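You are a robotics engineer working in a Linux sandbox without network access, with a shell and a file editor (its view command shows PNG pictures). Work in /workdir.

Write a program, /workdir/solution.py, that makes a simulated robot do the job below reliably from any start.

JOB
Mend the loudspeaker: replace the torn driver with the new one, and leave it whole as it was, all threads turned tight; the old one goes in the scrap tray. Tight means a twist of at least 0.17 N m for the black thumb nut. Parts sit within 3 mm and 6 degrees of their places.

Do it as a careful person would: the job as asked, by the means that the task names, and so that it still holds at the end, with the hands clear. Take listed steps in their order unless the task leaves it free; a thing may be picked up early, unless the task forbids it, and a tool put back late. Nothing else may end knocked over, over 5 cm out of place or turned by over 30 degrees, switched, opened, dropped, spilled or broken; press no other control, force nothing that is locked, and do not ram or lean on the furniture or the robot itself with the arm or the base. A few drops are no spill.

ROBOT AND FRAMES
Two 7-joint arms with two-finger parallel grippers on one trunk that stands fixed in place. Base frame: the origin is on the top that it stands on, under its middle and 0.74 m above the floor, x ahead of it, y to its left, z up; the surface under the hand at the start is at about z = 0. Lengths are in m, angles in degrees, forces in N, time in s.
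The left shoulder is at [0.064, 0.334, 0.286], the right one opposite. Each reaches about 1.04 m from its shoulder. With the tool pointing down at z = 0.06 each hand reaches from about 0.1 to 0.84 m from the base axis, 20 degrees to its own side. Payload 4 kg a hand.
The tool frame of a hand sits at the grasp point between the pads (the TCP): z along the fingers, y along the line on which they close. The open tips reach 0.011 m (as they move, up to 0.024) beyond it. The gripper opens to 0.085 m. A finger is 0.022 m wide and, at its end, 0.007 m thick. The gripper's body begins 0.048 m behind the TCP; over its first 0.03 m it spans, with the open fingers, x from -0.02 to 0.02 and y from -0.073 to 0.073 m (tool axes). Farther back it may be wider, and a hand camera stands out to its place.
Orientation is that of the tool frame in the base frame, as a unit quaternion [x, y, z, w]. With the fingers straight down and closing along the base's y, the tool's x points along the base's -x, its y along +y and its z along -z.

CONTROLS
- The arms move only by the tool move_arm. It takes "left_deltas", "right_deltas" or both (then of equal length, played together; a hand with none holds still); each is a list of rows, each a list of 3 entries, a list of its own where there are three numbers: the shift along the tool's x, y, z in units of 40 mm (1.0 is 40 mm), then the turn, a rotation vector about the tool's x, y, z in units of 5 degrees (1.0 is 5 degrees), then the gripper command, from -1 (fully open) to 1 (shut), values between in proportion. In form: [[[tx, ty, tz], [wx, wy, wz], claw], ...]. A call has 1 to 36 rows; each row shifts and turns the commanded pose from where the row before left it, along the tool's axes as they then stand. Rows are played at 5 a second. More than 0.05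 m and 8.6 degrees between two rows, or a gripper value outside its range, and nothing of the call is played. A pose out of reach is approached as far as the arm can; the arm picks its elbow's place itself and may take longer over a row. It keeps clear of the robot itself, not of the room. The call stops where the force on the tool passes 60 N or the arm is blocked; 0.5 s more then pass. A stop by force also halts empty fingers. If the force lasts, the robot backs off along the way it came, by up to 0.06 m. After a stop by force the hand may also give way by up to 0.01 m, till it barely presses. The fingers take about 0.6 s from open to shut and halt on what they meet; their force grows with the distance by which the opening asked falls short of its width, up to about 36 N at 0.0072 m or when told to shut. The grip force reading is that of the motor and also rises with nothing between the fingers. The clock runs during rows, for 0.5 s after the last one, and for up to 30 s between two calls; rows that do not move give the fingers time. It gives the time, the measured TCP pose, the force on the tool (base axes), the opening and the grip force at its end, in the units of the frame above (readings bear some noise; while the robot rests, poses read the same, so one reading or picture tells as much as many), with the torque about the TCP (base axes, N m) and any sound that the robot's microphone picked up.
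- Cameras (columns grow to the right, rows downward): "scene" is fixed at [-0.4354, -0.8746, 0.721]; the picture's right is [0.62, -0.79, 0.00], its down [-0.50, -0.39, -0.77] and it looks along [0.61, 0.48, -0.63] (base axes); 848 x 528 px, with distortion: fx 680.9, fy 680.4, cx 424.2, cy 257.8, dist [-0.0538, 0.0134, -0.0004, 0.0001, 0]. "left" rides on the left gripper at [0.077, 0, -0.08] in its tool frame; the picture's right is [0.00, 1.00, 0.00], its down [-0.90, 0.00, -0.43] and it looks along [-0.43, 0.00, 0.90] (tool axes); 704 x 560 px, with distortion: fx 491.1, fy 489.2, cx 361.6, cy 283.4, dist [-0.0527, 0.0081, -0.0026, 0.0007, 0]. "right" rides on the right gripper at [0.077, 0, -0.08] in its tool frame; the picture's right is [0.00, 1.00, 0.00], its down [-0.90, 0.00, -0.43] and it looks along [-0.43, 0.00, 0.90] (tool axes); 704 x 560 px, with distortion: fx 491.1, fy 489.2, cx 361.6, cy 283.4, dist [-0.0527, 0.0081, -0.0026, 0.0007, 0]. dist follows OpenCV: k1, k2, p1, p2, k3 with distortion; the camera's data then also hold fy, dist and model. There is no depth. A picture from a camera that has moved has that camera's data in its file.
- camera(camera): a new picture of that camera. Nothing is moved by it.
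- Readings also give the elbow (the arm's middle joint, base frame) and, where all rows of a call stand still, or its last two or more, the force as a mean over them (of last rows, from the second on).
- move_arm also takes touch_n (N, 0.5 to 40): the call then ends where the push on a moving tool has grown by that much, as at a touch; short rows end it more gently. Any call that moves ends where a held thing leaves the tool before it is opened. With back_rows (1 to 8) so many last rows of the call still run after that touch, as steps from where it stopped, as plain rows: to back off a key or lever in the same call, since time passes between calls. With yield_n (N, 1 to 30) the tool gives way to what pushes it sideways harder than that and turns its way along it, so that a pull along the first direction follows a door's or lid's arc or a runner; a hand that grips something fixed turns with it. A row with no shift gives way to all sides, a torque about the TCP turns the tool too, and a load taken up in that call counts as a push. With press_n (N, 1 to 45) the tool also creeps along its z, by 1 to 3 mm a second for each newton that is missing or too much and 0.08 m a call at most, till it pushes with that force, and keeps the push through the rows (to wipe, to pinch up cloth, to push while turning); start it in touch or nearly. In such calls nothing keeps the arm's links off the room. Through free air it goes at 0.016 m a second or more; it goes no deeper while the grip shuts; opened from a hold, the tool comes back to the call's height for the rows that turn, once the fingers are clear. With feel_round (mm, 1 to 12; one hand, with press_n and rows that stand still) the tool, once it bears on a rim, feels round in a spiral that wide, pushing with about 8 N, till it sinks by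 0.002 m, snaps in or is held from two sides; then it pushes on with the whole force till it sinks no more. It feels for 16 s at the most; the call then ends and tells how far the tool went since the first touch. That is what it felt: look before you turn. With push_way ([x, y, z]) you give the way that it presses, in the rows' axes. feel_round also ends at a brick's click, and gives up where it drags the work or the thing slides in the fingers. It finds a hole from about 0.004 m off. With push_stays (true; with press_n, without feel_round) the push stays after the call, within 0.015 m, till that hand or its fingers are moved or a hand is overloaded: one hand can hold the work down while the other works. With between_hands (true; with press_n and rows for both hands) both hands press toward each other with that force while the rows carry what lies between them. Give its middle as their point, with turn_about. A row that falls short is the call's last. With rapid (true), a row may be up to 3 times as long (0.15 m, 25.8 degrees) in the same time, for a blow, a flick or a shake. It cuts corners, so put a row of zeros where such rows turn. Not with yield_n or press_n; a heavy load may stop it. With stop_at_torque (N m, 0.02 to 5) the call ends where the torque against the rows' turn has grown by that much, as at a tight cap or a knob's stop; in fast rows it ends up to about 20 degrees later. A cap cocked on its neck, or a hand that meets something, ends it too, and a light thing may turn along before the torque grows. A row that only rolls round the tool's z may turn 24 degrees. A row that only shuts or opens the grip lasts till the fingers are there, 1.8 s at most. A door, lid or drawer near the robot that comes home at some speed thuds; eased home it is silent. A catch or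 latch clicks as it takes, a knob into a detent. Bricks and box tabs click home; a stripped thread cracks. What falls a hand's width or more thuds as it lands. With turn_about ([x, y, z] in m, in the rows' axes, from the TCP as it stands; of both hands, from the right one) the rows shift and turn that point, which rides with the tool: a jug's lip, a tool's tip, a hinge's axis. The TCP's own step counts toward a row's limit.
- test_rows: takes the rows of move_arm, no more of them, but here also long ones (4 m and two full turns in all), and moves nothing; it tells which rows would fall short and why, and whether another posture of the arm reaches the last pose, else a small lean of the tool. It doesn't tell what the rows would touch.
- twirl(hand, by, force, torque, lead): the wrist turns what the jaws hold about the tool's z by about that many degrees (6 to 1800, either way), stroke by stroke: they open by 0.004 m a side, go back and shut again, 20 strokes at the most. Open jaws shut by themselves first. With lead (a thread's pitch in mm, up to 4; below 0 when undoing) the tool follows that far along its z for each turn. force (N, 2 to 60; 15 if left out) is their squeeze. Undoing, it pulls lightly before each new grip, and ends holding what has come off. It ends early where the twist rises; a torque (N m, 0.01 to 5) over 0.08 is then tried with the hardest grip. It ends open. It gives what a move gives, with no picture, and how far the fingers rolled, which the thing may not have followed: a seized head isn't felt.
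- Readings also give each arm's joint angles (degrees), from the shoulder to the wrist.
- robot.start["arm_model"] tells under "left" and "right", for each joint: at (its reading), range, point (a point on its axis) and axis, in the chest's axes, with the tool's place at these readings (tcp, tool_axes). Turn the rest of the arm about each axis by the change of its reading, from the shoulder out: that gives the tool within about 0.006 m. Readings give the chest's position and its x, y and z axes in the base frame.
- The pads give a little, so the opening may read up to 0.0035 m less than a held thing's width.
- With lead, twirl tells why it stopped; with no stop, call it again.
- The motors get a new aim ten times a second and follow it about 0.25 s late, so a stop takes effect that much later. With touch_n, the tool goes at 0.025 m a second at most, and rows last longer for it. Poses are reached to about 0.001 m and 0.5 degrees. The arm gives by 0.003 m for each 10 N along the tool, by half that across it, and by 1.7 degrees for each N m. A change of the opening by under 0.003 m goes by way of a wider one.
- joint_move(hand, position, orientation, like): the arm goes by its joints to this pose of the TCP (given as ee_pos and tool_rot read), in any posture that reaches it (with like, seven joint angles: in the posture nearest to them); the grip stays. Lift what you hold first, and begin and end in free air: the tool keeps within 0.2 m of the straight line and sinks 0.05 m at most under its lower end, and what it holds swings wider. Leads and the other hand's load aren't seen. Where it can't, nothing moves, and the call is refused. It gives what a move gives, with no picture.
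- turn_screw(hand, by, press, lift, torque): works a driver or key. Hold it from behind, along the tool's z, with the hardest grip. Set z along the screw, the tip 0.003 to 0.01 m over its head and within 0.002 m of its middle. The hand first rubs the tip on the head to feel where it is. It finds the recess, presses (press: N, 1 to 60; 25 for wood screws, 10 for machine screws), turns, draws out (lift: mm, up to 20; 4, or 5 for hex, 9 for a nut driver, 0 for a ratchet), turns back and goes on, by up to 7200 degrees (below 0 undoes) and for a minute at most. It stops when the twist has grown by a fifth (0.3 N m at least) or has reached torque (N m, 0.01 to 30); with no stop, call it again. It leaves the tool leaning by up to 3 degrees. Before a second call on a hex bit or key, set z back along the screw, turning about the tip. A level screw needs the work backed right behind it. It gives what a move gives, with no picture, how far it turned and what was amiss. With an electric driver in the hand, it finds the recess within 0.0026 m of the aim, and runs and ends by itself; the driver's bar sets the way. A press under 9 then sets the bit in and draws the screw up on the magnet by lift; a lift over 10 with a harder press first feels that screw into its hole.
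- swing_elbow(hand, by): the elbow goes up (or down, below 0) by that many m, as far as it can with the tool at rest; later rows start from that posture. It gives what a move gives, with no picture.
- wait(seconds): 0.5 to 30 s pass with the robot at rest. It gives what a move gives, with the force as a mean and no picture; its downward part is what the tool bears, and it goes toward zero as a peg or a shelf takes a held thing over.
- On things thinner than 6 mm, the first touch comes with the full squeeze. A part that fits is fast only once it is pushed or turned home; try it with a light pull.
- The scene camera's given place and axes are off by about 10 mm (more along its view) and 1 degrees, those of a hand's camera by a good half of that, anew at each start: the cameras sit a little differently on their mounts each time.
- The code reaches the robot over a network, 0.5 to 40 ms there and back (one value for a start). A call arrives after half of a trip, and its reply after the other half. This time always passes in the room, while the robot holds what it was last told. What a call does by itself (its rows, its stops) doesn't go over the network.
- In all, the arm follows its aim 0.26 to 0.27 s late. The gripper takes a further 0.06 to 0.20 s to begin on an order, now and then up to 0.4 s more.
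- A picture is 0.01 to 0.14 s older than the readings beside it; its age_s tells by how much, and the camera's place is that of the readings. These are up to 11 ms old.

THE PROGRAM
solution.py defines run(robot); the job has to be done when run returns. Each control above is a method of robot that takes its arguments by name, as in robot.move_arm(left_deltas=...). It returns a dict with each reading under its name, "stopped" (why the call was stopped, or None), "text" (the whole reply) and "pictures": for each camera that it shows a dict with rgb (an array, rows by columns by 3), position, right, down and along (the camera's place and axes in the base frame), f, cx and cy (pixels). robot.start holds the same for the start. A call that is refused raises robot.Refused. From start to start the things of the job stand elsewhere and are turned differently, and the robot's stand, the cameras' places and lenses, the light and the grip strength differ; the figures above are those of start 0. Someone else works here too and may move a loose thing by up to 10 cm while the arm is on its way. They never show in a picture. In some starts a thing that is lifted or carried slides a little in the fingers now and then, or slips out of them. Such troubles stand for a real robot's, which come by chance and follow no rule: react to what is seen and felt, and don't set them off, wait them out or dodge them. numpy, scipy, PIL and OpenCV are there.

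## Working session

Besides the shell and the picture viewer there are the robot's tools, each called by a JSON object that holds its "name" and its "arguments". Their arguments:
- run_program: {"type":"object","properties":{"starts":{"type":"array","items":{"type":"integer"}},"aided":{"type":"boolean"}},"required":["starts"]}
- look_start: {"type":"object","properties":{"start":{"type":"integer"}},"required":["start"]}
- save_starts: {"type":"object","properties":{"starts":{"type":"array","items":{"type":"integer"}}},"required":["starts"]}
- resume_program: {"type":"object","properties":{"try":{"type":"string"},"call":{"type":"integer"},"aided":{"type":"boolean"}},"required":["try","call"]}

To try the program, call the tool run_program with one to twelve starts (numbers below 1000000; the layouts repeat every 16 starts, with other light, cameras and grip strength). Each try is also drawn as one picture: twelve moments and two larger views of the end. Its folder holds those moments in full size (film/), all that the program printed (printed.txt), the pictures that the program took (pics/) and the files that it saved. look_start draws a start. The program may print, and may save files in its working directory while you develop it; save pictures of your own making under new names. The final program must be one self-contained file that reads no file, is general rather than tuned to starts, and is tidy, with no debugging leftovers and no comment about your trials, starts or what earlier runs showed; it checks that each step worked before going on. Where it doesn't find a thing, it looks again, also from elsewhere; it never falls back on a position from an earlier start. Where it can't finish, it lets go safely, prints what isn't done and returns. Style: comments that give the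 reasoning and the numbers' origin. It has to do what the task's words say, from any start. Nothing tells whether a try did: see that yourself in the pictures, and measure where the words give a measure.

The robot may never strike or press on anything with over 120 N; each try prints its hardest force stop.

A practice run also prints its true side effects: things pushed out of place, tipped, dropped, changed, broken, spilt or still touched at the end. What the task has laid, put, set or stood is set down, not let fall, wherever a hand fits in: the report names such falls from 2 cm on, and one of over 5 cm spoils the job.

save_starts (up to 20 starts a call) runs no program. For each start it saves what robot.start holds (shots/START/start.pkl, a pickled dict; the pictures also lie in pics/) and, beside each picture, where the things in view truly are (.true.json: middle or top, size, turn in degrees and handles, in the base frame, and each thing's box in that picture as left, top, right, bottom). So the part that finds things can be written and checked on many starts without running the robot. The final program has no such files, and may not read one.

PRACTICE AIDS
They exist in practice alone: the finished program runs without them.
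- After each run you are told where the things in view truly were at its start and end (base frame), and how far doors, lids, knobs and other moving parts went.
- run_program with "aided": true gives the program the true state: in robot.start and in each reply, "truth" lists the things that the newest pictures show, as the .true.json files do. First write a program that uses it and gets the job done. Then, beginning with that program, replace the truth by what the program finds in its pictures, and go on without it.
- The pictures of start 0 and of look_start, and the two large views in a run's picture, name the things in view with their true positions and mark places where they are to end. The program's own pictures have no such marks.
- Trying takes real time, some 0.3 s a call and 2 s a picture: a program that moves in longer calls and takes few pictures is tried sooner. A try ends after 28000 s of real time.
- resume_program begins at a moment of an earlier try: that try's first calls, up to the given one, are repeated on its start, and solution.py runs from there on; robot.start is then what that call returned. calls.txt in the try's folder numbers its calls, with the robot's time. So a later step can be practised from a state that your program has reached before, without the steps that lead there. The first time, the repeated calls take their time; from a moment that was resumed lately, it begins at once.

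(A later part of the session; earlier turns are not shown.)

```bash
cd /workdir && cat dev/src/a_head.py dev/src/b_vision.py
```

```text
"""Mend the loudspeaker: swap its torn driver for the new one.

From the bottom up it is made of cabinet, driver, spacer ring, grille and three thumb nuts.
The nuts, the grille and the ring are parked on the table, the torn driver goes into the scrap
tray, and all is put together again round the new driver.

Lengths are in m and angles in degrees, in the robot's base frame. A tool pose is the row
(x, y, z, yaw, tilt), see down(). The parts' sizes were measured in close-up pictures.
"""
import re
from contextlib import suppress
from dataclasses import dataclass, field, replace
from functools import cached_property, partial
from itertools import product

import cv2
import numpy as np
from scipy import ndimage
from scipy.optimize import least_squares
from scipy.spatial import cKDTree
from scipy.spatial.transform import Rotation

UP = np.array([0.0, 0.0, 1.0])


class Trouble(Exception):
    """A step did not work; the text says what was seen or felt."""


class Dropped(Trouble):
    """The fingers no longer hold their part."""


class Replan(Trouble):
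    """Nothing is amiss, but the plan no longer fits and has to be made anew."""


class NoWay(Trouble):
    """No pose is left that would do."""


# ---------------------------------------------------------------- geometry

def wrap(angle, period=360):
    return (angle + period / 2) % period - period / 2


def length(vectors):
    return np.linalg.norm(vectors, axis=-1)


def heading(angle):
    return np.stack([np.cos(np.radians(angle)), np.sin(np.radians(angle))], -1)


def bearing(vectors):
    return np.degrees(np.arctan2(vectors[..., 1], vectors[..., 0]))


def spin(yaw):
    return Rotation.from_euler("z", yaw, degrees=True).as_matrix()


def down(yaw, tilt=0.0):
    """Axes of a tool that points down with its camera towards yaw, tilted about the line on
    which the fingers close. Tilted so, the pads still lie flat on an upright round part."""
    angles = np.stack(np.broadcast_arrays(yaw, 180.0, tilt), -1)
    return Rotation.from_euler("ZXY", angles, degrees=True).as_matrix()


def circle(radius, z, at=(0, 0), count=48):
    return np.c_[np.add(at, radius * heading(np.arange(count) * 360 / count)), np.full(count, z)]


def drum(radius, low, high, at=(0, 0)):
    return np.r_[circle(radius, low, at), circle(radius, high, at)]


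def block(xs, ys, zs):
    return np.stack(np.meshgrid(xs, ys, zs, indexing="ij"), -1).reshape(-1, 3)


def rounded_box(half, height, radius):
    steps = np.linspace(0, 90, 4)
    corner = np.array([[*np.cos(np.radians(v)) * heading(u), np.sin(np.radians(v))]
                       for u in steps for v in steps])
    corner = corner * radius + np.array([half, half, height / 2]) - radius
    return np.concatenate([corner * s for s in block(*[(-1, 1)] * 3)]) + UP * height / 2


# ---------------------------------------------------------------- the things of the job

@dataclass(eq=False)
class Outline:
    """An edge that a thing shows: the rim of the union of some convex pieces, or (window) of
    what is seen through all of them. The picture's layer is higher inside if sign is 1,
    lower if it is -1, and either if it is 0."""
    pieces: list
    layer: str
    sign: int
    window: bool = False


@dataclass(eq=False)
class Kind:
    """A sort of part in one way of resting, in a frame with z up at its foot, which is the
    point of the ground under its waist."""
    outlines: list
    body: list          # all of it, as convex pieces
    width: float        # of its waist, which is where it is gripped
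    waist: float        # height of the waist's middle
    grip: float         # how high above its foot the finger ends grip it
    floor: float        # how low a tilted finger's corner may come there
    seat: float         # height of its foot in the loudspeaker
    entry: float        # height of its foot where it first could catch on the way in
    lean: float = 0.0   # of its axis towards x, if it has fallen over
    righted: "Kind" = None                        # what one swing of a hand then makes of it
    rests: list = field(default_factory=list)     # all its ways of resting, upright first

    def __post_init__(self):
        points = np.concatenate(self.body)
        self.radius, self.height = length(points[:, :2]).max(), points[:, 2].max()
        self.rests = self.rests or [self]

    def fallen(self, lean, righted):
        axes = Rotation.from_euler("y", lean, degrees=True).as_matrix()
        body = [(piece - UP * self.waist) @ axes.T for piece in self.body]
        waist = -np.concatenate(body)[:, 2].min()
        body = [piece + UP * waist for piece in body]
        return replace(self, outlines=[Outline(body, "light", -1)], body=body, waist=waist,
                       grip=max(waist - 0.005, 0.003), floor=0.002, lean=lean, righted=righted)

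    def may_fall(self, lean):
        """It may lie on its side, with that lean, or stand on its head. No hand swings it round
        from there, but let go at a lean of 115 it comes to lie on its side."""
        self.rests += [self.fallen(lean, self), self.fallen(180, self.fallen(115, self))]


CABINET_HALF, CABINET_TOP, STUD_TOP = 0.0651, 0.085, 0.102
STUDS = 0.044 * heading(np.array([90, 210, 330]))    # the terminals face the cabinet's -y
BOX = Outline([rounded_box(CABINET_HALF, CABINET_TOP, 0.0042)], "wood", 1)
BARE_STUDS = Outline([np.r_[drum(0.0029, CABINET_TOP, 0.1012, s), circle(0.0021, STUD_TOP, s)]
                      for s in STUDS], "warm", -1)
TRAY_HALF, TRAY_RIM, TRAY_FLOOR = np.array([0.07, 0.055]), 0.025, 0.004
TRAY = Outline([np.concatenate([circle(0.010, z, (TRAY_HALF - inset) * s[:2], 16)
                                for z, inset in ((0, 0.015), (TRAY_RIM, 0.010))
                                for s in block((-1, 1), (-1, 1), 0)])], "red", 1)

# The nut's seat is where it rests on the start of its thread; six turns of 1 mm take it home.
# The finger ends grip it 3 mm above the grille's top, over which they sweep as it turns.
NUT_TURNS, PITCH = 6, 0.001
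NUT_BODY = [np.r_[circle(0.0081, 0), drum(0.0085, 0.0004, 0.021)], drum(0.0123, 0.021, 0.030)]
NUT = Kind([Outline(NUT_BODY, "light", -1)], NUT_BODY,
           width=0.0245, waist=0.0255, grip=0.017, floor=0.017, seat=0.095, entry=STUD_TOP)
NUT.may_fall(80)
# A driver hangs in the cabinet's hole by its rim, which begins 26 mm above its foot.
RIM = np.r_[drum(0.0248, 0.026, 0.0362), circle(0.024, 0.037)]
DRIVER = Kind([Outline([RIM], "light", -1),
               Outline([circle(0.0221, 0.037), circle(0.0204, 0.0319)], "light", 1, True)],
              [RIM, drum(0.0165, 0, 0.026)],
              width=0.050, waist=0.031, grip=0.029, floor=0.0282, seat=0.059, entry=CABINET_TOP)
DRIVER.may_fall(72)
# The ring's lowest 4 mm sit inside the driver's rim: fingers that went lower would take both.
HOOP = np.r_[drum(0.02485, 0.0045, 0.0124), circle(0.02425, 0.013)]
RING = Kind([Outline([HOOP], "ruddy", 1),
             Outline([circle(0.01805, 0.0127), circle(0.0172, 0.0003)], "ruddy", -1, True)], [HOOP],
            width=0.050, waist=0.0085, grip=0.0057, floor=0.002, seat=0.092, entry=0.096)
# The grille is a cup with three lugs and, on its top, 61 holes in rings of 1, 6, 12, 18, 24.
LUGS = Outline([drum(0.009, 0, 0.004, s) for s in STUDS]
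               + [drum(0.033, 0, 0.004), drum(0.0288, 0, 0.024)], "light", 0)
GRILLE = Kind([LUGS], LUGS.pieces,
              width=0.0578, waist=0.014, grip=0.007, floor=0.0062, seat=CABINET_TOP, entry=STUD_TOP)
DOT_STEP = 0.00504
DOTS = np.concatenate([circle(DOT_STEP * k, GRILLE.height, count=max(1, 6 * k))
                       for k in range(5)]) @ spin(90).T


@dataclass(eq=False)
class Part:
    name: str
    kind: Kind
    socket: np.ndarray          # where its foot belongs, in the cabinet's frame
    mounted: bool = True
    foot: np.ndarray = None     # where it was last seen or set down; None in the hand
    yaw: float = 0.0
    last: np.ndarray = None     # where to begin looking for it if it is lost
    handled: bool = False       # only then may it have fallen
    undone: float = 0.0         # how far a nut has been turned from tight

    def lose(self, last):
        self.mounted, self.foot, self.last = False, None, last


# ---------------------------------------------------------------- pictures

class Picture:
    """A picture with its camera. mount is the correction of a hand camera's seat: a shift
    and a rotation vector (radians) in the camera's axes."""

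    def __init__(self, data, mount=np.zeros(6)):
        self.data = data
        self.size = np.array(data["rgb"].shape[1::-1])
        self.focal = np.array([data["f"], data.get("fy", data["f"])])
        self.middle = np.array([data["cx"], data["cy"]])
        self.dist = np.array(data.get("dist", np.zeros(5)), float)
        self.hidden = np.zeros(data["rgb"].shape[:2], np.uint8)
        self.remount(mount)

    def remount(self, mount):
        given = Rotation.from_matrix(np.c_[self.data["right"], self.data["down"], self.data["along"]])
        self.place = np.array(self.data["position"]) + given.apply(mount[:3])
        self.axes = (given * Rotation.from_rotvec(mount[3:])).as_matrix()

    def ideal(self, points):
        """Where points would show without the lens's distortion, in focal lengths."""
        seen = (points - self.place) @ self.axes
        return seen[..., :2] / np.maximum(seen[..., 2:], 0.005)

    def pixel(self, points):
        x, y = np.moveaxis(self.ideal(points), -1, 0)
        k1, k2, p1, p2, k3 = self.dist
        r = np.minimum(x * x + y * y, 2)
        gain = 1 + r * (k1 + r * (k2 + r * k3))
        return self.middle + self.focal * np.stack(
            [x * gain + 2 * p1 * x * y + p2 * (r + 2 * x * x),
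             y * gain + p1 * (r + 2 * y * y) + 2 * p2 * x * y], -1)

    def rays(self, pixels):
        matrix = np.r_[np.c_[np.diag(self.focal), self.middle], [UP]]
        ideal = cv2.undistortPoints(np.reshape(pixels, (-1, 1, 2)), matrix, self.dist)[:, 0]
        return np.c_[ideal, np.ones(len(ideal))] @ self.axes.T

    def sample(self, image, points, outside=0.0):
        """The image's values where points show, and outside where they are not in view."""
        pixels = np.rint(self.pixel(points))
        inside = ((pixels >= 3) & (pixels < self.size - 3)).all(-1)
        column, row = np.moveaxis(np.clip(pixels, 0, self.size - 1).astype(int), -1, 0)
        return np.where(inside & (self.hidden[row, column] == 0), image[row, column], outside)

    def shows(self, points):
        return self.sample(self.hidden, points, 1) == 0

    def cover(self, pieces):
        """The pixels taken up by convex pieces, with a seam of 3 px for blur."""
        mask = np.zeros_like(self.hidden)
        for piece in pieces:
            ahead = piece[(piece - self.place) @ self.axes[:, 2] > 0.01]
            if len(ahead):
                corners = np.clip(self.pixel(ahead), -5000, 5000).astype(np.int32)
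                cv2.fillConvexPoly(mask, cv2.convexHull(corners), 1)
        return cv2.dilate(mask, np.ones((7, 7), np.uint8))

    @cached_property
    def layers(self):
        """Ratios of colours, which shade and exposure leave alone, and the brightness. Blur
        shifts an edge in a ratio, but not in light and ruddy, which share a smooth scale."""
        r, g, b = cv2.split(cv2.GaussianBlur(self.data["rgb"].astype(np.float32), (0, 0), 0.8))
        grey = (r + g + b) / 3
        scale = cv2.GaussianBlur(grey, (0, 0), 8) + 10
        warm, red = (r - b) / (r + b + 20), (r - g) / (r + g + 20)
        return {"warm": warm, "red": red, "grey": grey,
                "wood": warm - 3 * np.maximum(red - 0.5 * warm - 0.04, 0),    # warm, but not red
                "light": grey / scale, "ruddy": (r - 1.3 * g) / scale}

    # Under any of the lights, (warm, red) is about (0.35, 0.14) for the cabinet's wood,
    # (0.5, 0.08) for the new cone and (0.58, 0.53) for tray and ring; greys stay under 0.15.
    @cached_property
    def wood(self):
        warm, red = self.layers["warm"], self.layers["red"]
        return (warm > 0.2) & (red > 0.27 * warm) & (red < 0.62 * warm)

    @cached_property
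    def yellow(self):
        return (self.layers["warm"] > 0.33) & (self.layers["red"] < 0.29 * self.layers["warm"])

    @cached_property
    def red(self):
        return self.layers["red"] > 0.33

    def darkness(self, span):
        """How much darker a pixel is than what lies round it, for spots under span px."""
        grey = self.layers["grey"]
        return 1 - grey / (2 + cv2.morphologyEx(grey, cv2.MORPH_CLOSE, np.ones((span, span), np.uint8)))

    @cached_property
    def dots(self):
        """The middles of all small, dark, roundish spots."""
        _, _, stats, middles = cv2.connectedComponentsWithStats((self.darkness(23) > 0.35).astype(np.uint8))
        area = stats[:, cv2.CC_STAT_AREA]
        box = stats[:, cv2.CC_STAT_WIDTH] * stats[:, cv2.CC_STAT_HEIGHT]
        return middles[(area > 8) & (area < 350) & (area > 0.6 * box)]

    @cached_property
    def smooth(self):
        """Pixels without pattern or edge: the table has neither, floor and print have."""
        rough = cv2.GaussianBlur(np.abs(cv2.Laplacian(self.layers["light"], -1, ksize=3)), (0, 0), 2)
        return rough < max(0.05, 2 * np.percentile(rough, 20))

    @cached_property
    def tone(self):
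        return cv2.GaussianBlur(self.layers["warm"], (0, 0), 2)

    def table(self, tone):
        """Pixels of bare table, whose warmth in this camera is tone. Paper, wall and robot
        are warmer by about 0.06; shadows take away less than half of the light."""
        mask = self.smooth & (np.abs(self.tone - tone) < 0.032) & (self.hidden == 0)
        if not mask.any():
            return mask
        shade = self.layers["grey"] / np.median(self.layers["grey"][mask])
        return mask & (shade > 0.55) & (shade < 1.5)


def table_tone(pictures, probes):
    """The table's warmth, from probes most of which lie on it. It is the bluest thing there."""
    values = np.concatenate([p.sample(np.where(p.smooth & (p.layers["grey"] > 45), p.tone, np.nan),
                                      probes, np.nan) for p in pictures])
    values = values[values < 0.15]
    if len(values) < 20:
        return None
    return np.median(values[np.abs(values - np.percentile(values, 20)) < 0.025])


def silhouette(picture, piece):
    """A convex piece's rim as the camera sees it: its corners, those that follow them, and
    the outward normals in the picture."""
    ideal = picture.ideal(piece)
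    first = cv2.convexHull(ideal.astype(np.float32), returnPoints=False)[:, 0]
    second = np.roll(first, -1)
    along = ideal[second] - ideal[first]
    return first, second, along[:, ::-1] * (1, -1) / (length(along)[:, None] + 1e-12)


def rim_points(picture, outline, axes, foot):
    """Points on an outline, 4 px apart, in the thing's frame, with their normals."""
    placed = [piece @ axes.T + foot for piece in outline.pieces]
    rims = [silhouette(picture, piece) for piece in placed]
    points, normals = [], []
    for own, (first, second, normal) in enumerate(rims):
        ideal = picture.ideal(placed[own])
        run = np.r_[0, np.cumsum(length(ideal[second] - ideal[first]) * picture.focal[0] + 1e-9)]
        marks = np.arange(0, run[-1], max(4, run[-1] / 400))
        side = np.searchsorted(run, marks, "right") - 1
        part = ((marks - run[side]) / np.diff(run)[side])[:, None]
        local = outline.pieces[own][first[side]] * (1 - part) + outline.pieces[own][second[side]] * part
        seen = picture.ideal(local @ axes.T + foot)
        keep = np.ones(len(local), bool)
        for other, (corners, _, outward) in enumerate(rims):
            if other != own:
                beyond = ((seen[:, None] - picture.ideal(placed[other][corners])) * outward).sum(-1)
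                beyond = beyond.max(1) * picture.focal[0]
                keep &= beyond < -1 if outline.window else beyond > 1
        points.append(local[keep])
        normals.append(normal[side][keep])
    return np.concatenate(points), np.concatenate(normals)


def edge_offsets(picture, outline, pixels, normals, reach):
    """How far out along each normal the picture has its edge (px); nan where it has none."""
    if not len(pixels):
        return np.zeros(0)
    steps = np.arange(-reach - 3, reach + 3.1, 0.5)
    lines = (pixels[:, None] + normals[:, None] * steps[:, None]).astype(np.float32)
    values = cv2.remap(picture.layers[outline.layer], lines[..., 0], lines[..., 1],
                       cv2.INTER_LINEAR, borderMode=cv2.BORDER_REPLICATE)
    fall = -2 * ndimage.gaussian_filter1d(values, 1.5, axis=1, order=1)
    fall = outline.sign * fall if outline.sign else np.abs(fall)
    peak = (fall >= np.roll(fall, 1, 1)) & (fall >= np.roll(fall, -1, 1)) & (np.abs(steps) <= reach)
    # Of two edges the nearer one is liked better. Grain alone stays under 0.015 a pixel.
    merit = np.where(peak & (fall > 0.018), fall * (1 - 0.4 * (steps / reach) ** 2), 0)
    best = np.clip(merit.argmax(1), 1, len(steps) - 2)
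    before, at, after = (fall[np.arange(len(best)), best + k] for k in (-1, 0, 1))
    offsets = steps[best] + 0.25 * (before - after) / np.minimum(before - 2 * at + after, -1e-9)
    return np.where(merit.max(1) > 0, offsets, np.nan)


FITS = 0.65    # a part's outlines have a share of about 0.95 on it, and under 0.5 elsewhere


def fit(picture, outlines, place, guess, leeway, reach=14):
    """Lay outlines onto the picture's edges. place(values) gives the thing's axes and foot;
    the values stay within about leeway of guess. Returns them and, for each outline, the
    share of its visible points that lie on an edge (0 if hardly any are visible)."""
    guess, leeway = np.array(guess, float), np.array(leeway, float)
    scaled = np.zeros(len(guess))

    def project(points, scaled):
        axes, foot = place(guess + scaled * leeway)
        return picture.pixel(points @ axes.T + foot)

    def measure(span):
        axes, foot = place(guess + scaled * leeway)
        for outline in outlines:
            points, normals = rim_points(picture, outline, axes, foot)
            visible = picture.shows(points @ axes.T + foot)
            points, normals = points[visible], normals[visible]
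            yield points, normals, edge_offsets(picture, outline, project(points, scaled), normals, span)

    for span in (reach, reach, reach / 2, 4, 3):
        points, normals, offsets = map(np.concatenate, zip(*measure(span)))
        found = ~np.isnan(offsets)
        points, normals, offsets = points[found], normals[found], offsets[found]
        start = project(points, scaled)
        slope = np.stack([((project(points, scaled + 0.01 * unit) - start) * normals).sum(1) / 0.01
                          for unit in np.eye(len(guess))], 1)
        step = np.zeros(len(guess))
        for scale in np.geomspace(span, span / 4, 5):    # points far off the rest fade out
            weight = 1 / (1 + ((offsets - slope @ step) / scale) ** 2) ** 2
            step = np.linalg.solve((slope.T * weight) @ slope + np.eye(len(guess)),
                                   (slope.T * weight) @ offsets - scaled)
        scaled = scaled + step
    shares = [np.mean(np.abs(offsets) < 1.5) if len(offsets) > 5 else 0.0 for _, _, offsets in measure(3)]
    return guess + scaled * leeway, np.array(shares)


def standing(z):
    """place() for an upright thing with its foot at height z; the values are x, y, and if
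    wanted the yaw and a rise."""
    return lambda values: (spin(sum(values[2:3])), np.array([*values[:2], z + sum(values[3:])]))


def match_dots(picture, axes, foot, reach):
    """Find the grille's holes within reach of where a pose has them. Returns the grille's
    shift and turn in that pose's frame, and the matched DOTS with their pixels; or None."""
    if len(picture.dots) < 30:
        return None
    eye, rays = (picture.place - foot) @ axes, picture.rays(picture.dots) @ axes
    spots = (eye + rays * (GRILLE.height - eye[2]) / rays[:, 2:])[:, :2]
    tree, best = cKDTree(spots), None
    pattern = np.c_[DOTS[:, :2], np.ones(len(DOTS))]
    crowded = tree.query_ball_point(spots, 4.6 * DOT_STEP, return_length=True) >= 30
    # Any hole may pass for the middle one, so the true middle must get its chance to outdo it.
    for middle in spots[crowded & (length(spots) < reach + 4 * DOT_STEP)]:
        # Round the middle hole lies a hexagon, which gives the scale and the turn.
        gaps, nearest = tree.query(middle, 7)
        six = np.exp(6j * np.radians(bearing(spots[nearest[1:]] - middle))).sum()
        turn, scale = np.degrees(np.angle(six)) / 6 - 30, gaps[1:].mean() / DOT_STEP
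        turn = wrap(turn, 60)
        if not 0.8 < scale < 1.2:
            continue
        mapping = np.r_[scale * spin(turn)[:2, :2].T, [middle]]
        for count in (19, 37, 61, 61):
            gaps, nearest = tree.query(pattern[:count] @ mapping)
            hit = np.flatnonzero(gaps < 0.0011)
            if len(hit) < 10:
                break
            mapping = np.linalg.lstsq(pattern[hit], spots[nearest[hit]], rcond=None)[0]
        if len(hit) >= (34 if best is None else len(best[2]) + 1):
            best = middle, turn, DOTS[hit], picture.dots[nearest[hit]]
    return best if best is not None and length(best[0]) < reach else None


def fit_dots(picture, place, guess, leeway, points, pixels):
    def errors(scaled):
        axes, foot = place(guess + scaled * leeway)
        return np.r_[(picture.pixel(points @ axes.T + foot) - pixels).ravel(), scaled]
    return guess + least_squares(errors, np.zeros(len(guess)), loss="soft_l1").x * leeway


def seeds(picture, image, z, size, near, reach, least, allowed=lambda points: True, alone=False):
    """Places within reach of near where a patch of that size at height z is rich in image,
    and (alone) what lies round the patch is not."""
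    step = size / 6
    line = np.arange(-reach - size, reach + size + step, step)
    grid = block(near[0] + line, near[1] + line, z)

    def summed(cells, outside):
        values = picture.sample(image, grid, outside).reshape(len(line), -1)
        return cells ** 2 * ndimage.uniform_filter(values, cells).ravel()

    rich = summed(5, 0.0) / 25 * (length(grid[:, :2] - near[:2]) < reach) * allowed(grid)
    if alone:
        rich *= 1 - (summed(13, 0.7) - summed(9, 0.7)) / (13 ** 2 - 9 ** 2)
    found = []
    while rich.max() > least and len(found) < 12:
        best = grid[rich.argmax(), :2]
        patch = (length(grid[:, :2] - best) < 0.7 * size) & (rich > 0.9 * rich.max())
        found.append(grid[patch, :2].mean(0))
        rich[length(grid[:, :2] - best) < size] = 0
    return found


def beside(picture, outline, axes, foot, distance):
    """Points that show that far outside an outline (inside, if distance is below 0)."""
    points, normals = rim_points(picture, outline, axes, foot)
    keep = slice(None, None, max(1, len(points) // 40))
    return points[keep] @ axes.T + foot + distance * normals[keep] @ picture.axes[:, :2].T


def find_boxes(picture, outline, colour, table, near, reach, period):
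    """Cabinets or trays within reach of near, as (score, (x, y, yaw)), the best first. The
    colour must fill the outline, and round it must be table: that rules out the leaflet's
    drawings and the wooden table next door. period is the shape's symmetry."""
    found = []
    shifts = block(*[np.arange(-0.06, 0.061, 0.006)] * 2, 0)[:, None]
    around = table.astype(np.float32) - colour
    for seed in seeds(picture, colour, 0.7 * outline.pieces[0][:, 2].max(), 0.1, near, reach, 0.25):
        best = (0, None)
        seam = max(0.011, 9 * length(picture.place - np.r_[seed, 0]) / picture.focal[0])
        for yaw in range(0, period, 10):
            inner, outer = (beside(picture, outline, spin(yaw), np.r_[seed, 0], d) for d in (-0.007, seam))
            score = (np.maximum(picture.sample(around, outer + shifts, 0.3).mean(1), 0)
                     * picture.sample(colour, inner + shifts, 0.3).mean(1))
            if score.max() > best[0]:
                best = score.max(), np.r_[seed + shifts[score.argmax(), 0, :2], yaw]
        if best[0] > 0.2:
            found.append(best)
    found.sort(key=lambda item: -item[0])
    return [(score, pose) for k, (score, pose) in enumerate(found)
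            if all(length(pose[:2] - other[:2]) > 0.12 for _, other in found[:k])]


def yellow_cones(picture, table, near, reach):
    """Feet of what may be the new driver; unlike those in the leaflet it has table round it."""
    return [np.r_[spot, 0] for spot in seeds(picture, picture.yellow, 0.032, 0.036, near, reach, 0.3)
            if picture.sample(table, circle(0.055, 0, spot), 0.5).mean() > 0.3]


def fit_part(picture, kind, foot, yaw=0.0, reach=14):
    """The foot and yaw of a part close to foot and yaw, and how well it fits there (to 1)."""
    if kind is GRILLE:
        match = match_dots(picture, spin(yaw), foot, reach * 0.0006)
        if match is None:
            return foot, yaw, 0.0
        guess = np.r_[foot[:2] + spin(yaw)[:2, :2] @ match[0], yaw + match[1]]
        values = fit_dots(picture, standing(foot[2]), guess, np.array([0.01, 0.01, 10]), *match[2:])
        # The holes repeat every 60 degrees and the lugs every 120: see which way these lie.
        turns = (0, -60 * np.sign(match[1] or 1))
        lugs = [fit(picture, [LUGS], standing(foot[2]), values + (0, 0, turn),
                    (1e-5, 1e-5, 0.01), 4)[1][0] for turn in turns]
        return np.r_[values[:2], foot[2]], values[2] + turns[int(lugs[1] > lugs[0] + 0.08)], 1.0
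    values, shares = fit(picture, kind.outlines, standing(foot[2]), np.r_[foot[:2], yaw],
                         (0.01, 0.01, 20 if kind.lean % 180 else 1e-6), reach)
    return np.r_[values[:2], foot[2]], values[2], shares.mean()


def fit_fallen(picture, kind, spot):
    """The same for a part that rests anyhow with its middle over spot, and its kind with that."""
    fits = []
    for rest in kind.rests:
        middle = np.concatenate(rest.body).mean(0) * (1, 1, 0)
        for yaw in range(0, 360, 30) if rest.lean % 180 else [0]:
            fits.append((*fit_part(picture, rest, spot - spin(yaw) @ middle, yaw), rest))
    return max(fits, key=lambda item: item[2] - 0.03 * bool(item[3].lean))
```

```bash
cd /workdir && cat dev/src/c_arm.py dev/src/d_bench.py
```

```text
# ---------------------------------------------------------------- the arms

# Link lengths are those of robot.start["arm_model"]. The elbow folds till the wrist is 0.243
# from the shoulder and stretches till it is 0.735; a few mm of that are left unused.
SHOULDER_Z, UPPER_ARM, FOREARM, HAND = 0.2858, 0.4208, 0.3143, 0.3095
NEAREST, FARTHEST = 0.250, 0.730
COLUMNS = {"left": np.array([0.06, 0.33]), "right": np.array([0.06, -0.33])}
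CAMERA = np.array([0.077, 0, -0.0795])
CAMERA_AXES = np.array([[0, -0.903, -0.43], [1, 0, 0], [0, -0.43, 0.903]])
# Radii of balls that hold an arm: four each along upper arm, forearm and hand, and the camera.
BALLS = np.array([46, 46, 46, 70, 46, 46, 46, 50, 50, 60, 75, 60, 40]) / 1000
FULL_OPENING, FINGER_HALF = 0.085, 0.011
SPARE = 0.012    # how much wider than a part the fingers open for it
ROW_TURN = 8.0   # a row may turn the tool by 8.6 degrees


def finger_end(opening):
    """How far the finger ends stand beyond the TCP; they swing on links of 57 mm."""
    return np.sqrt(0.0571 ** 2 - (opening / 2 - 0.0049) ** 2) - 0.0334


def hand_pieces(opening):
    """The hand as convex pieces in the tool frame; the two fingers come first."""
    end, inner, knuckle = finger_end(opening), opening / 2, 0.0635 + 0.13 * opening
    across = np.linspace(-FINGER_HALF, FINGER_HALF, 5)
    finger = np.concatenate([block(across, (inner, inner + thick), end - up) for up, thick in
                             ((0, 0.007), (0.007, 0.0075), (0.015, 0.0115), (0.026, 0.014), (0.038, 0.014))])
    # A link's outer face gets points 1 cm apart, so that no corner of a thing passes between.
    links = np.concatenate([block(np.linspace(-half, half, 5), out, z) for half, out, z in
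                            np.linspace((0.014, inner + 0.027, end - 0.04), (0.02, knuckle, -0.05), 5)]
                           + [block((-0.014, 0.014), inner - 0.004, end - 0.04),
                              block((-0.02, 0.02), 0.01, -0.05), block((-0.02, 0.02), (0.01, knuckle), -0.085)])
    body = np.r_[block((0.065, 0.1), (-0.02, 0, 0.02), (-0.08, -0.115)),   # the camera
                 block(-0.058, (-0.025, 0.025), (-0.085, -0.122)),         # the cable box
                 block(0.085, (-0.047, 0, 0.047), (-0.145, -0.17)),        # the wrist's own camera
                 np.concatenate([circle(0.046, -up, count=8) for up in (0.1, 0.17, 0.24, HAND)])]
    return [finger, finger * (1, -1, 1), links, links * (1, -1, 1), body]


def placed(points, poses):
    """Points of the tool frame in the base frame, for each of some poses."""
    return np.einsum("pij,nj->pni", down(poses[:, 3], poses[:, 4]), points) + poses[:, None, :3]


def raised(pose, by):
    return pose + np.array([0, 0, by, 0, 0])


def poses_with(point, at, yaw, tilt):
    """The poses that bring a point of the tool frame to at."""
    yaw, tilt = np.broadcast_arrays(np.atleast_1d(yaw), tilt)
    return np.c_[at - (down(yaw, tilt) @ np.asarray(point)[..., None])[..., 0], yaw, tilt]


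@dataclass
class Hold:
    """How a part sits in the fingers: its foot in the tool frame, the tool's tilt at which it
    rests as its kind does, and its yaw less the tool's."""
    part: Part
    kind: Kind
    foot: np.ndarray
    tilt: float
    turn: float
    sunk: float = 0.0    # how much deeper than planned it sits
    sure: bool = True    # False if it was not recognised in the last picture

    @classmethod
    def planned(cls, part, tilt, turn=0.0):
        """A tilted finger's corner dips, so it grips higher; but at least the part's top 5 mm."""
        kind = part.kind
        grip = np.clip(kind.floor + FINGER_HALF * abs(np.sin(np.radians(tilt))), kind.grip, kind.height - 0.005)
        return cls(part, kind, UP * finger_end(kind.width) - down(0, tilt).T @ UP * grip, tilt, turn)

    def righted(self):
        """The same grip on a fallen part, swung about the line on which the fingers close."""
        kind = self.kind.righted
        tilt = self.tilt + (self.kind.lean - kind.lean) * np.sign(heading(self.turn)[0])
        waist = self.foot + self.axes() @ UP * self.kind.waist
        return Hold(self.part, kind, waist - down(0, tilt).T @ UP * kind.waist, tilt, self.turn)

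    def lowest(self):
        """The height of the fingers' lowest corner above the part's foot."""
        return ((hand_pieces(self.kind.width)[0] - self.foot) @ self.axes())[:, 2].min()

    def axes(self):
        return down(0, self.tilt).T @ spin(self.turn)

    def poses(self, foot, yaw):
        return poses_with(self.foot, foot, yaw, self.tilt)

    def hover(self, poses, foot):
        """The poses from which a part is looked at: with the fingers well above it, and over the
        cabinet high enough for it to pass the nuts, whose tops are at 0.125 at the most."""
        return raised(poses, max(0.035, self.kind.height - self.lowest() + 0.012, (0.13 - foot[2]) * (foot[2] > 0.04)))

    def points(self):
        kind = self.kind
        return drum(kind.radius, 0, kind.height)[::4] @ self.axes().T + self.foot


def fit_hold(picture, hold, tool, place):
    """Correct a hold by a picture of the fingers; False if the part isn't seen in them."""
    kind = hold.kind
    middle = UP * kind.grip    # if it turns in the fingers, it does so about this point

    def pose(values):
        axes = tool @ down(0, values[3]).T @ spin(values[4])
        return axes, place + tool @ values[:3] - axes @ middle

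    guess = np.r_[hold.foot + hold.axes() @ middle, hold.tilt, hold.turn]
    # A nut's outline tells its tilt from its distance too poorly for both to be left open.
    loose = np.array([0.003, 0.0005, 0.003, 0.7 if kind is NUT else 2, 3 if kind is GRILLE else 1e-6])
    best, share = None, 0
    if kind is GRILLE:
        match = match_dots(picture, *pose(guess), 0.015)
        if match is not None:
            best, share = fit_dots(picture, pose, guess, loose, *match[2:]), 1
    else:
        for z, x, _ in block((0, 0.004, -0.004, 0.008), (0, 0.004, -0.004), 0):    # it may have slid
            values, shares = fit(picture, kind.outlines, pose, guess + (x, 0, z, 0, 0), loose, 10)
            if shares.mean() > share + 0.05:
                best, share = values, shares.mean()
            if share > 0.8:
                break
    if share < FITS:
        return False
    hold.tilt, hold.turn = best[3:]
    hold.foot = best[:3] - hold.axes() @ middle
    hold.sunk = max(Hold.planned(hold.part, hold.tilt).lowest() - hold.lowest(), 0)
    return True


class Arm:
    """One arm. The robot takes steps from the pose that it was last told, which it does not
    report; aim is the estimate of it, kept true by the readings after each free move."""

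    def __init__(self, robot, side):
        self.robot, self.side, self.column = robot, side, COLUMNS[side]
        self.hand = 1 if side == "right" else -1    # the arms' joints turn in mirror image
        self.mount = np.zeros(6)                    # the camera's true seat, once measured
        self.tone = None                            # the table's warmth in that camera
        self.bias = np.zeros(3)                     # what the hand's place is more than it reads
        self.hold = None
        self.refused = []                           # poses that are out of reach for now
        self.blocked = []                           # poses that it met something on the way to
        self.read(robot.start)
        self.opening = min(self.width, FULL_OPENING)
        self.resync()

    def read(self, reply):
        self.place = np.array(reply[self.side + "_ee_pos"]) + self.bias
        self.axes = Rotation.from_quat(reply[self.side + "_tool_rot"]).as_matrix()
        self.width = reply[self.side + "_gripper_width"]
        self.joints = np.array(reply[self.side + "_joint angles"])
        self.elbow = np.array(reply[self.side + "_elbow"])
        self.force = np.array(reply[self.side + "_ft_force"])
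        self.torque = reply[self.side + "_wrist_torque"][2]

    def read_camera(self, data):
        """The hand's place reads up to 1.5 mm off, alike for all poses near each other, but the
        place that comes with its camera's picture does not."""
        seen = np.c_[data["right"], data["down"], data["along"]] @ CAMERA_AXES.T
        self.axes = Rotation.from_matrix(seen).as_matrix()
        change = data["position"] - self.axes @ CAMERA - self.place
        self.bias, self.place, self.aim = self.bias + change, self.place + change, (self.aim[0] + change, self.aim[1])

    def measured(self):
        """The pose as read; of its yaws, 360 apart, the one that fits the last joint."""
        rough = bearing(self.place[:2] - self.column) + self.hand * self.joints[6]
        yaw = rough + wrap(bearing(self.axes[:, 1]) + 90 - rough)
        return np.r_[self.place, yaw, np.degrees(np.arctan2(self.axes[:2, 2] @ heading(yaw), -self.axes[2, 2]))]

    def resync(self):
        self.pose, self.aim, self.trust = self.measured(), (self.place, self.axes), 1.0

    def outward(self, poses):
        return bearing(poses[..., :2] - self.column)

    def unwound(self, poses):
        """The same poses with the yaws that the last joint reaches from its middle."""
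        poses = np.array(poses, float)
        poses[..., 3] = self.outward(poses) + wrap(poses[..., 3] - self.outward(poses))
        return poses

    def links(self, poses):
        """Shoulder, elbow (on top), wrist and TCP for each pose."""
        shoulder = np.r_[self.column, SHOULDER_Z]
        reach = poses[:, :3] - HAND * down(poses[:, 3], poses[:, 4])[:, :, 2] - shoulder
        span, out = length(reach), length(reach[:, :2])
        lift = np.arctan2(reach[:, 2], out) + np.arccos(np.clip(
            (span ** 2 + UPPER_ARM ** 2 - FOREARM ** 2) / (2 * span * UPPER_ARM), -1, 1))
        elbow = UPPER_ARM * np.c_[reach[:, :2] * (np.cos(lift) / out)[:, None], np.sin(lift)]
        return np.stack([0 * reach, elbow, reach, poses[:, :3] - shoulder], 1) + shoulder

    def bones(self, poses):
        """For each pose, the middles of BALLS."""
        links, share = self.links(poses), np.linspace(0.25, 1, 4)[:, None]
        along = links[:, :-1, None] * (1 - share) + links[:, 1:, None] * share
        return np.concatenate([along.reshape(len(poses), 12, 3), placed(CAMERA[None] - UP * 0.03, poses)], 1)

    def strain(self, poses):
        """0 for poses that are easy for the arm, about 1 near its limits and inf beyond."""
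        shoulder, elbow, wrist, tcp = np.moveaxis(self.links(poses), 1, 0)
        span = length(wrist - shoulder)
        bend = np.degrees(np.arccos(np.clip(((wrist - elbow) * (tcp - wrist)).sum(1) / FOREARM / HAND, -1, 1)))
        roll = np.abs(wrap(poses[:, 3] - self.outward(poses)))
        cost = (np.maximum(0.30 - span, 0) / 0.05 + np.maximum(span - 0.705, 0) / 0.025
                + np.maximum(25 - bend, 0) / 15 + (roll / 190) ** 4 + (poses[:, 4] / 30) ** 2)
        # The wrist bends by 117 degrees at most and rolls by 175, some of which a tilt uses up.
        able = ((span > NEAREST) & (span < FARTHEST) & (bend > 10) & (bend < 112)
                & (roll < 161 - np.abs(poses[:, 4])) & (np.abs(self.outward(poses)) < 150))
        for shunned, price in ((self.refused, 5), (self.blocked, np.inf)):
            for pose in shunned:
                apart = length(np.c_[(poses - pose)[:, :3] / 0.06, wrap((poses - pose)[:, 3:]) / (40, 12)])
                cost += np.where(apart < 0.1, price, 0) + 3 * np.exp(-apart ** 2)
        return np.where(able, cost, np.inf)

    def refuse(self, poses, reason):
        self.refused += poses
        raise Replan(reason)

    def effort(self, poses):
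        return 2 * length(poses[:, :3] - self.pose[:3]) + np.abs(poses[:, 3] - self.pose[3]) / 400

    def within_reach(self, poses):
        """The poses, raised or lowered as far as the elbow's range asks."""
        wrist = self.links(poses)[:, 2]
        out, high = length(wrist[:, :2] - self.column), wrist[:, 2] - SHOULDER_Z
        lowest = np.where(out < NEAREST + 0.01, np.sqrt(np.maximum((NEAREST + 0.01) ** 2 - out ** 2, 0)), -1)
        highest = np.sqrt(np.maximum((FARTHEST - 0.001) ** 2 - out ** 2, 0))
        return poses + np.outer(np.clip(high, lowest, highest) - high, np.eye(5)[2])

    def rows(self, poses):
        rows, (place, axes) = [], self.aim
        claw = float(np.clip(1 - 2 * self.opening / FULL_OPENING, -1, 1))
        for pose in poses:
            ahead = down(pose[3], pose[4])
            turn = Rotation.from_matrix(axes.T @ ahead).as_rotvec(degrees=True)
            rows.append([np.round(axes.T @ (pose[:3] - place) / 0.04, 6).tolist(),
                         np.round(turn / 5, 6).tolist(), claw])
            place, axes = pose[:3], ahead
        return rows

    def first_short(self, poses):
        """The number of the first pose that the robot says it would not reach, or None."""
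        reply = self.robot.test_rows(**{self.side + "_deltas": self.rows(poses)})
        short = re.search(r"fall short\D*(\d+)", reply["text"])
        return int(short.group(1)) - 1 if short else None

    def play(self, poses, **options):
        """One row for each pose. True if the touch or torque that options ask for ended it."""
        for first in range(0, len(poses), 36):
            chunk = poses[first:first + 36]
            reply = self.robot.move_arm(**{self.side + "_deltas": self.rows(chunk)}, **options)
            self.read(reply)
            if reply["stopped"]:
                self.resync()
                if "left the tool" in reply["stopped"]:
                    raise Dropped("it left the fingers")
                if "asked" not in reply["stopped"] and "feel_round" not in options:
                    self.blocked.append(self.pose)
                    raise Trouble(reply["stopped"])
                if "touch_n" in options:    # the aim stays on the rows' line, which is upright
                    self.pose = np.r_[chunk[-1][:2], self.place[2], chunk[-1][3:]]
                    self.aim = self.pose[:3], down(*self.pose[3:])
                return True
            self.pose = np.array(chunk[-1])
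            self.aim = self.pose[:3], down(*self.pose[3:])
        return False

    def astray(self):
        """Whether the hand is farther from its aim than loads and the last mm explain."""
        return (length(self.place - self.aim[0]) > 0.007
                or Rotation.from_matrix(self.aim[1].T @ self.axes).magnitude() > np.radians(3))

    def steps(self, corners, step, turn=ROW_TURN):
        """Poses through some corners; the first one only takes up the error of the aim."""
        poses, last = [self.pose], self.pose
        for corner in corners:
            change = corner - last
            count = int(max(length(change[:3]) / step, length(change[3:]) / turn) - 1e-6) + 1
            poses += [last + change * (k + 1) / count for k in range(count)]
            last = corner
        return poses

    def move(self, *corners, step=0.04):
        """Go through free air, and rest long enough for a sharp, true picture."""
        self.play(self.steps(corners, step) + [corners[-1]] * 2)
        if self.astray():
            self.play([corners[-1]] * 4)
        if self.astray() and length(self.force) < 8:    # nothing holds it, so the aim may be wrong
            self.resync()
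            self.play(self.steps(corners[-1:], 0.01) + [corners[-1]] * 2)
        if self.astray():
            self.resync()
            raise Trouble(f"the {self.side} arm fell short")
        # Each move ends a fresh half mm off, so a reading counts fully only after a stop.
        place, axes = self.aim
        error = Rotation.from_matrix(axes.T @ self.axes).as_rotvec()
        self.aim = (place + self.trust * (self.place - place),
                    axes @ Rotation.from_rotvec(self.trust * error).as_matrix())
        self.trust = max(0.3, self.trust / (1 + self.trust))

    def creep(self, z, step=0.0012, force=3.0):
        """Go straight up or down to height z; True if the tool met something on the way.
        A stop comes 0.26 s late, so rows of 1.2 mm add some 5 N to the force."""
        return self.play(self.steps([raised(self.pose, z - self.pose[2])], step), touch_n=force)

    def feel_round(self):
        """Press lightly down and circle, till what bears on a rim sinks into its hole."""
        self.play([self.pose] * 2, press_n=5, feel_round=4, push_way=(-UP @ self.aim[1]).tolist())
        self.resync()

    def twist(self):
        """The torque about the upright. A reading scatters by 0.025 N m, so one that may be
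        more than scatter is checked by five more."""
        readings = [self.torque]
        while len(readings) < 6 and abs(readings[0]) > 0.08:
            self.read(self.robot.wait(seconds=0.5))
            readings.append(self.torque)
        return abs(np.mean(readings))

    def grip(self, opening):
        if abs(opening - self.opening) > 1e-4:
            self.opening = opening
            self.aim, aim = (self.pose[:3], down(*self.pose[3:])), self.aim
            self.play([self.pose])    # a row of zeros lasts till the fingers are there
            self.aim = aim

    def grips(self, kind):
        return self.opening == 0 and -0.004 < self.width - kind.width < 0.003

    def raise_elbow(self):
        """An elbow that has drifted sideways sweeps over things; on top it is out of the way."""
        if length(self.elbow - self.links(self.pose[None])[0, 1]) > 0.1:
            self.read(self.robot.swing_elbow(hand=self.side, by=0.4))
            self.resync()

    def upright(self):
        """The pose, on the hand's side of the column, in which the upper arm stands upright."""
        outward = self.outward(self.pose)
        return np.r_[self.column + FOREARM * heading(outward), SHOULDER_Z + UPPER_ARM - HAND, outward, 0]

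    def untwist(self):
        """Turn the first and the third joint against each other, which moves only the upright
        upper arm, till the third is at its middle."""
        self.read(self.robot.joint_move(
            hand=self.side, position=(self.place - self.bias).tolist(),
            orientation=Rotation.from_matrix(self.axes).as_quat().tolist(),
            like=[self.hand * float(self.outward(self.pose)), 0, 0, 90, 0, 90, 0]))
        self.resync()

    def covers(self):
        """The arm's links as convex pieces, to be left out of other cameras' pictures."""
        joints = [np.r_[self.column, 0.06], np.r_[self.column, SHOULDER_Z], self.elbow,
                  self.place - HAND * self.axes[:, 2], self.place - 0.08 * self.axes[:, 2]]
        ball = np.concatenate([circle(np.cos(a), np.sin(a), count=10) for a in np.radians([-60, -20, 20, 60])])
        return [np.r_[a + radius * ball, b + radius * ball]
                for a, b, radius in zip(joints, joints[1:], (0.06, 0.075, 0.07, 0.09))]


# ---------------------------------------------------------------- what is known of the table

CELL, LEVEL = 0.01, 0.035
CORNER = np.array([-0.6, -1.1])
CELLS = block(*[np.arange(count) * CELL + start for count, start in zip((165, 220), CORNER)], 0).reshape(165, 220, 3)
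LEVELS = 8       # 0.28 in all; the leaflet, which is the tallest thing, is 0.265 high
HIGH = 0.33      # at this height of the TCP the hand and its load pass over everything
PROBES = np.concatenate([circle(radius, 0, at) for radius in (0.08, 0.12, 0.16, 0.2, 0.25)
                         for at in (*COLUMNS.values(), (0, 0))])


def from_post(points, at, radius, top):
    return np.maximum(length(points[..., :2] - at[:2]) - radius, points[..., 2] - top)


def from_edges(points, pose, half):
    return (np.abs((points[..., :2] - pose[:2]) @ spin(pose[2])[:2, :2]) - half).max(-1)


def from_pole(points):
    """The pole between the arms leans back by 15 degrees."""
    lean = np.clip(points[..., 2] - 0.08, 0, 0.8) * np.tan(np.radians(15))
    return np.hypot(points[..., 0] + lean, points[..., 1]) - 0.025


def from_stands(points):
    """Distance to the arms' columns, and to the pole with its foot and bracket."""
    return np.min([*(from_post(points, at, 0.047, 0.34) for at in COLUMNS.values()),
                   from_pole(points), from_post(points, np.zeros(2), 0.047, 0.07),
                   np.maximum(from_edges(points, np.array([-0.03, 0, 0]), (0.095, 0.033)), points[..., 2] - 0.12)], 0)


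def signed_distance(inside):
    return CELL * (ndimage.distance_transform_edt(inside) - ndimage.distance_transform_edt(~inside))


def cell_of(points):
    index = np.clip(np.rint((points[..., :2] - CORNER) / CELL).astype(int), 0, np.array(CELLS.shape[:2]) - 1)
    return index[..., 0], index[..., 1]


class Bench:
    """Where the things of the job are, and a map of the rest: the space that a camera has
    looked through onto bare table is empty, and all other space is suspect."""

    def __init__(self, open_spots):
        self.nuts = [Part(f"nut {k + 1}", NUT, np.r_[stud, NUT.seat]) for k, stud in enumerate(STUDS)]
        self.grille = Part("the grille", GRILLE, UP * GRILLE.seat)
        self.ring = Part("the spacer ring", RING, UP * RING.seat)
        self.torn = Part("the torn driver", DRIVER, UP * DRIVER.seat)
        self.new = Part("the new driver", DRIVER, UP * DRIVER.seat, mounted=False)
        self.parts = [*self.nuts, self.grille, self.ring, self.torn, self.new]
        self.cabinet = self.tray = None    # each (x, y, yaw)
        self.open_spots = open_spots       # places that are known to be clear of the wall
        self.empty = np.zeros((LEVELS, *CELLS.shape[:2]), bool)
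        self.shunned = []                  # spots that turned out not to be bare
        self.refresh()

    def in_cabinet(self, socket):
        return np.r_[self.cabinet[:2], 0] + spin(self.cabinet[2]) @ socket

    def set_cabinet(self, pose):
        self.cabinet = pose
        for part in self.parts:
            if part.mounted:
                part.foot, part.yaw = self.in_cabinet(part.socket), pose[2]

    def ground(self, points):
        """The height at which a loose part would rest."""
        return (CABINET_TOP * (from_edges(points, self.cabinet, CABINET_HALF) < 0)
                + TRAY_FLOOR * (from_edges(points, self.tray, TRAY_HALF) < 0))

    def loose(self):
        return [part for part in self.parts if not part.mounted and part.foot is not None]

    def carve(self, picture, table):
        for level in range(LEVELS):
            self.empty[level] |= picture.sample(table, CELLS + UP * level * LEVEL) > 0

    def footprints(self, margin):
        """The cells on or beside the things whose shape is known."""
        near = from_stands(CELLS + UP * 0.05) < margin
        if self.cabinet is not None:
            near |= from_edges(CELLS, self.cabinet, CABINET_HALF + 0.014) < margin
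        if self.tray is not None:
            near |= from_edges(CELLS, self.tray, TRAY_HALF) < margin
        for part in self.loose():
            near |= from_post(CELLS, part.foot, part.kind.radius, 1) < margin
        return near

    def refresh(self):
        """Work out, level by level, how far each cell is from suspect space."""
        self.bare = ndimage.binary_opening(ndimage.binary_closing(self.empty[0]), iterations=2)
        # Over all things only the wall is in the way, and it lies beyond the table's edge.
        # A hand, which is 0.08 wide each way, fits where it started and over the job's things.
        roomy = [*COLUMNS.values(), *self.open_spots, *(part.foot for part in self.loose())]
        room = [circle(0.08, 0, at[:2], 12)[:, :2] for at in roomy + [self.tray] * (self.tray is not None)]
        known = self.footprints(0.025)
        if self.cabinet is not None:
            patches, _ = ndimage.label(self.bare | known)
            self.bare &= patches == patches[cell_of(self.cabinet)]
            room += [circle(0.18, 0, self.cabinet[:2], 12)[:, :2], CELLS[self.bare][:, :2]]
        corners = np.stack(cell_of(np.concatenate(room))[::-1], 1).astype(np.int32)
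        room = cv2.fillConvexPoly(np.zeros(CELLS.shape[:2], np.uint8), cv2.convexHull(corners), 1) > 0
        # Things stand on the table, so what is empty low down is empty higher up as well.
        clear = np.logical_or.accumulate(self.empty | known, 0)
        self.leeway = np.array([signed_distance(ndimage.binary_closing(level, iterations=2) & room)
                                for level in clear] + [signed_distance(room)])

    def suspicion(self, points):
        """How near some points come to suspect space: 0 at 2 cm from it, 1 at 3 cm within."""
        level = np.clip((points[..., 2] / LEVEL).astype(int), 0, LEVELS)
        return np.maximum(0.02 - self.leeway[(level, *cell_of(points))].min(-1), 0) / 0.05

    def gaps(self, points, but):
        """For each known thing but one, how far the points are from it."""
        yield points[..., 2]
        if self.cabinet is not None:
            yield np.maximum(from_edges(points, self.cabinet, CABINET_HALF + 0.004), points[..., 2] - CABINET_TOP)
            yield from_post(points, self.in_cabinet(np.array([0, -0.06, 0])), 0.028, 0.045)    # terminals
            # A stud is thin enough to pass between the hand's points, so it is taken larger.
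            for stud in STUDS:
                yield from_post(points, self.in_cabinet(np.r_[stud, 0]), 0.006, STUD_TOP + 0.008)
        if self.tray is not None:
            yield np.maximum(np.abs(from_edges(points, self.tray, TRAY_HALF - 0.003)) - 0.004,
                             points[..., 2] - TRAY_RIM)
        for part in self.parts:
            # Ring and driver lie within the studs, and the fingers go round them.
            if part is not but and part.foot is not None and (not part.mounted or part.kind in (NUT, GRILLE)):
                radius = GRILLE.width / 2 if part.kind is GRILLE and part.mounted else part.kind.radius
                yield from_post(points, part.foot, radius, part.foot[2] + part.kind.height)

    def beyond(self, poses):
        """How far the hand stands out of the room that is known to be clear of the wall."""
        points = placed(np.concatenate(hand_pieces(FULL_OPENING)), np.array(poses))
        return np.maximum(-self.leeway[(LEVELS, *cell_of(points))].min(1) - 0.015, 0)

    def hazard(self, poses, opening, but=None, load=None, venture=0.0):
        """The cost of the hand's nearness to things at each pose, inf where it would touch.
        load is points, in the tool frame, of what it carries; venture is how far it may be
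        beyond the known room if nothing else will do."""
        if not len(poses):
            return np.zeros(0)
        points = placed(np.concatenate(hand_pieces(opening) + ([] if load is None else [load])), poses)
        stands = from_stands(points).min(1)
        cost = np.where(stands > 0.004, 2 * (np.maximum(0.06 - stands, 0) / 0.04) ** 2, np.inf)
        for gap in self.gaps(points, but):
            gap = gap.min(1)
            cost += np.where(gap > 0.0008, (np.maximum(0.02 - gap, 0) / 0.02) ** 2, np.inf)
        beyond = self.beyond(poses)
        suspicion = self.suspicion(points)
        cost += 2 * suspicion + 10 * np.clip(suspicion - 0.6, 0, 1) + 20 * (beyond > 0)
        return np.where(beyond > venture, np.inf, cost)

    def screens(self, eyes, target):
        """For some places of a camera, whether cabinet or robot would hide target."""
        points = target + (eyes - target)[:, None] * np.linspace(0.1, 1, 12)[:, None]
        hidden = from_stands(points) < 0.02
        if self.cabinet is not None and from_edges(target, self.cabinet, CABINET_HALF) > 0:
            hidden |= (from_edges(points, self.cabinet, CABINET_HALF) < 0.02) & (points[..., 2] < 0.12)
        return hidden.any(1)

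    def spots(self, kind):
        """Bare places to park a part, and what speaks against each: little room round it, a
        long way from the cabinet, or something unknown in between (the leaflet's far side)."""
        rim = signed_distance(self.bare | self.footprints(0.02))[::2, ::2].ravel() - kind.radius
        room = signed_distance(~self.footprints(0))[::2, ::2].ravel() - kind.radius
        cells = CELLS[::2, ::2].reshape(-1, 3)
        good = self.bare[::2, ::2].ravel() & (rim > 0.015) & (room > 0.025)
        for spot in self.shunned:
            good &= length(cells - spot) > 0.05
        cells, rim, room = cells[good], rim[good], room[good]
        way = np.r_[self.cabinet[:2], 0] - cells
        between = self.leeway[0][cell_of(cells[:, None] + way[:, None] * np.linspace(0, 1, 20)[:, None])].min(1)
        cost = (np.maximum(0.07 - rim, 0) / 0.03 + np.maximum(0.06 - room, 0) / 0.02
                + np.maximum(0.14 - from_stands(cells), 0) / 0.04 + 3 * length(way) + np.maximum(-between, 0) / 0.01)
        chosen = []
        for index in np.argsort(cost):
            if len(chosen) < 40 and (length(cells[chosen] - cells[index]) > 0.035).all():
                chosen.append(index)
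        return cells[chosen], cost[chosen]
```

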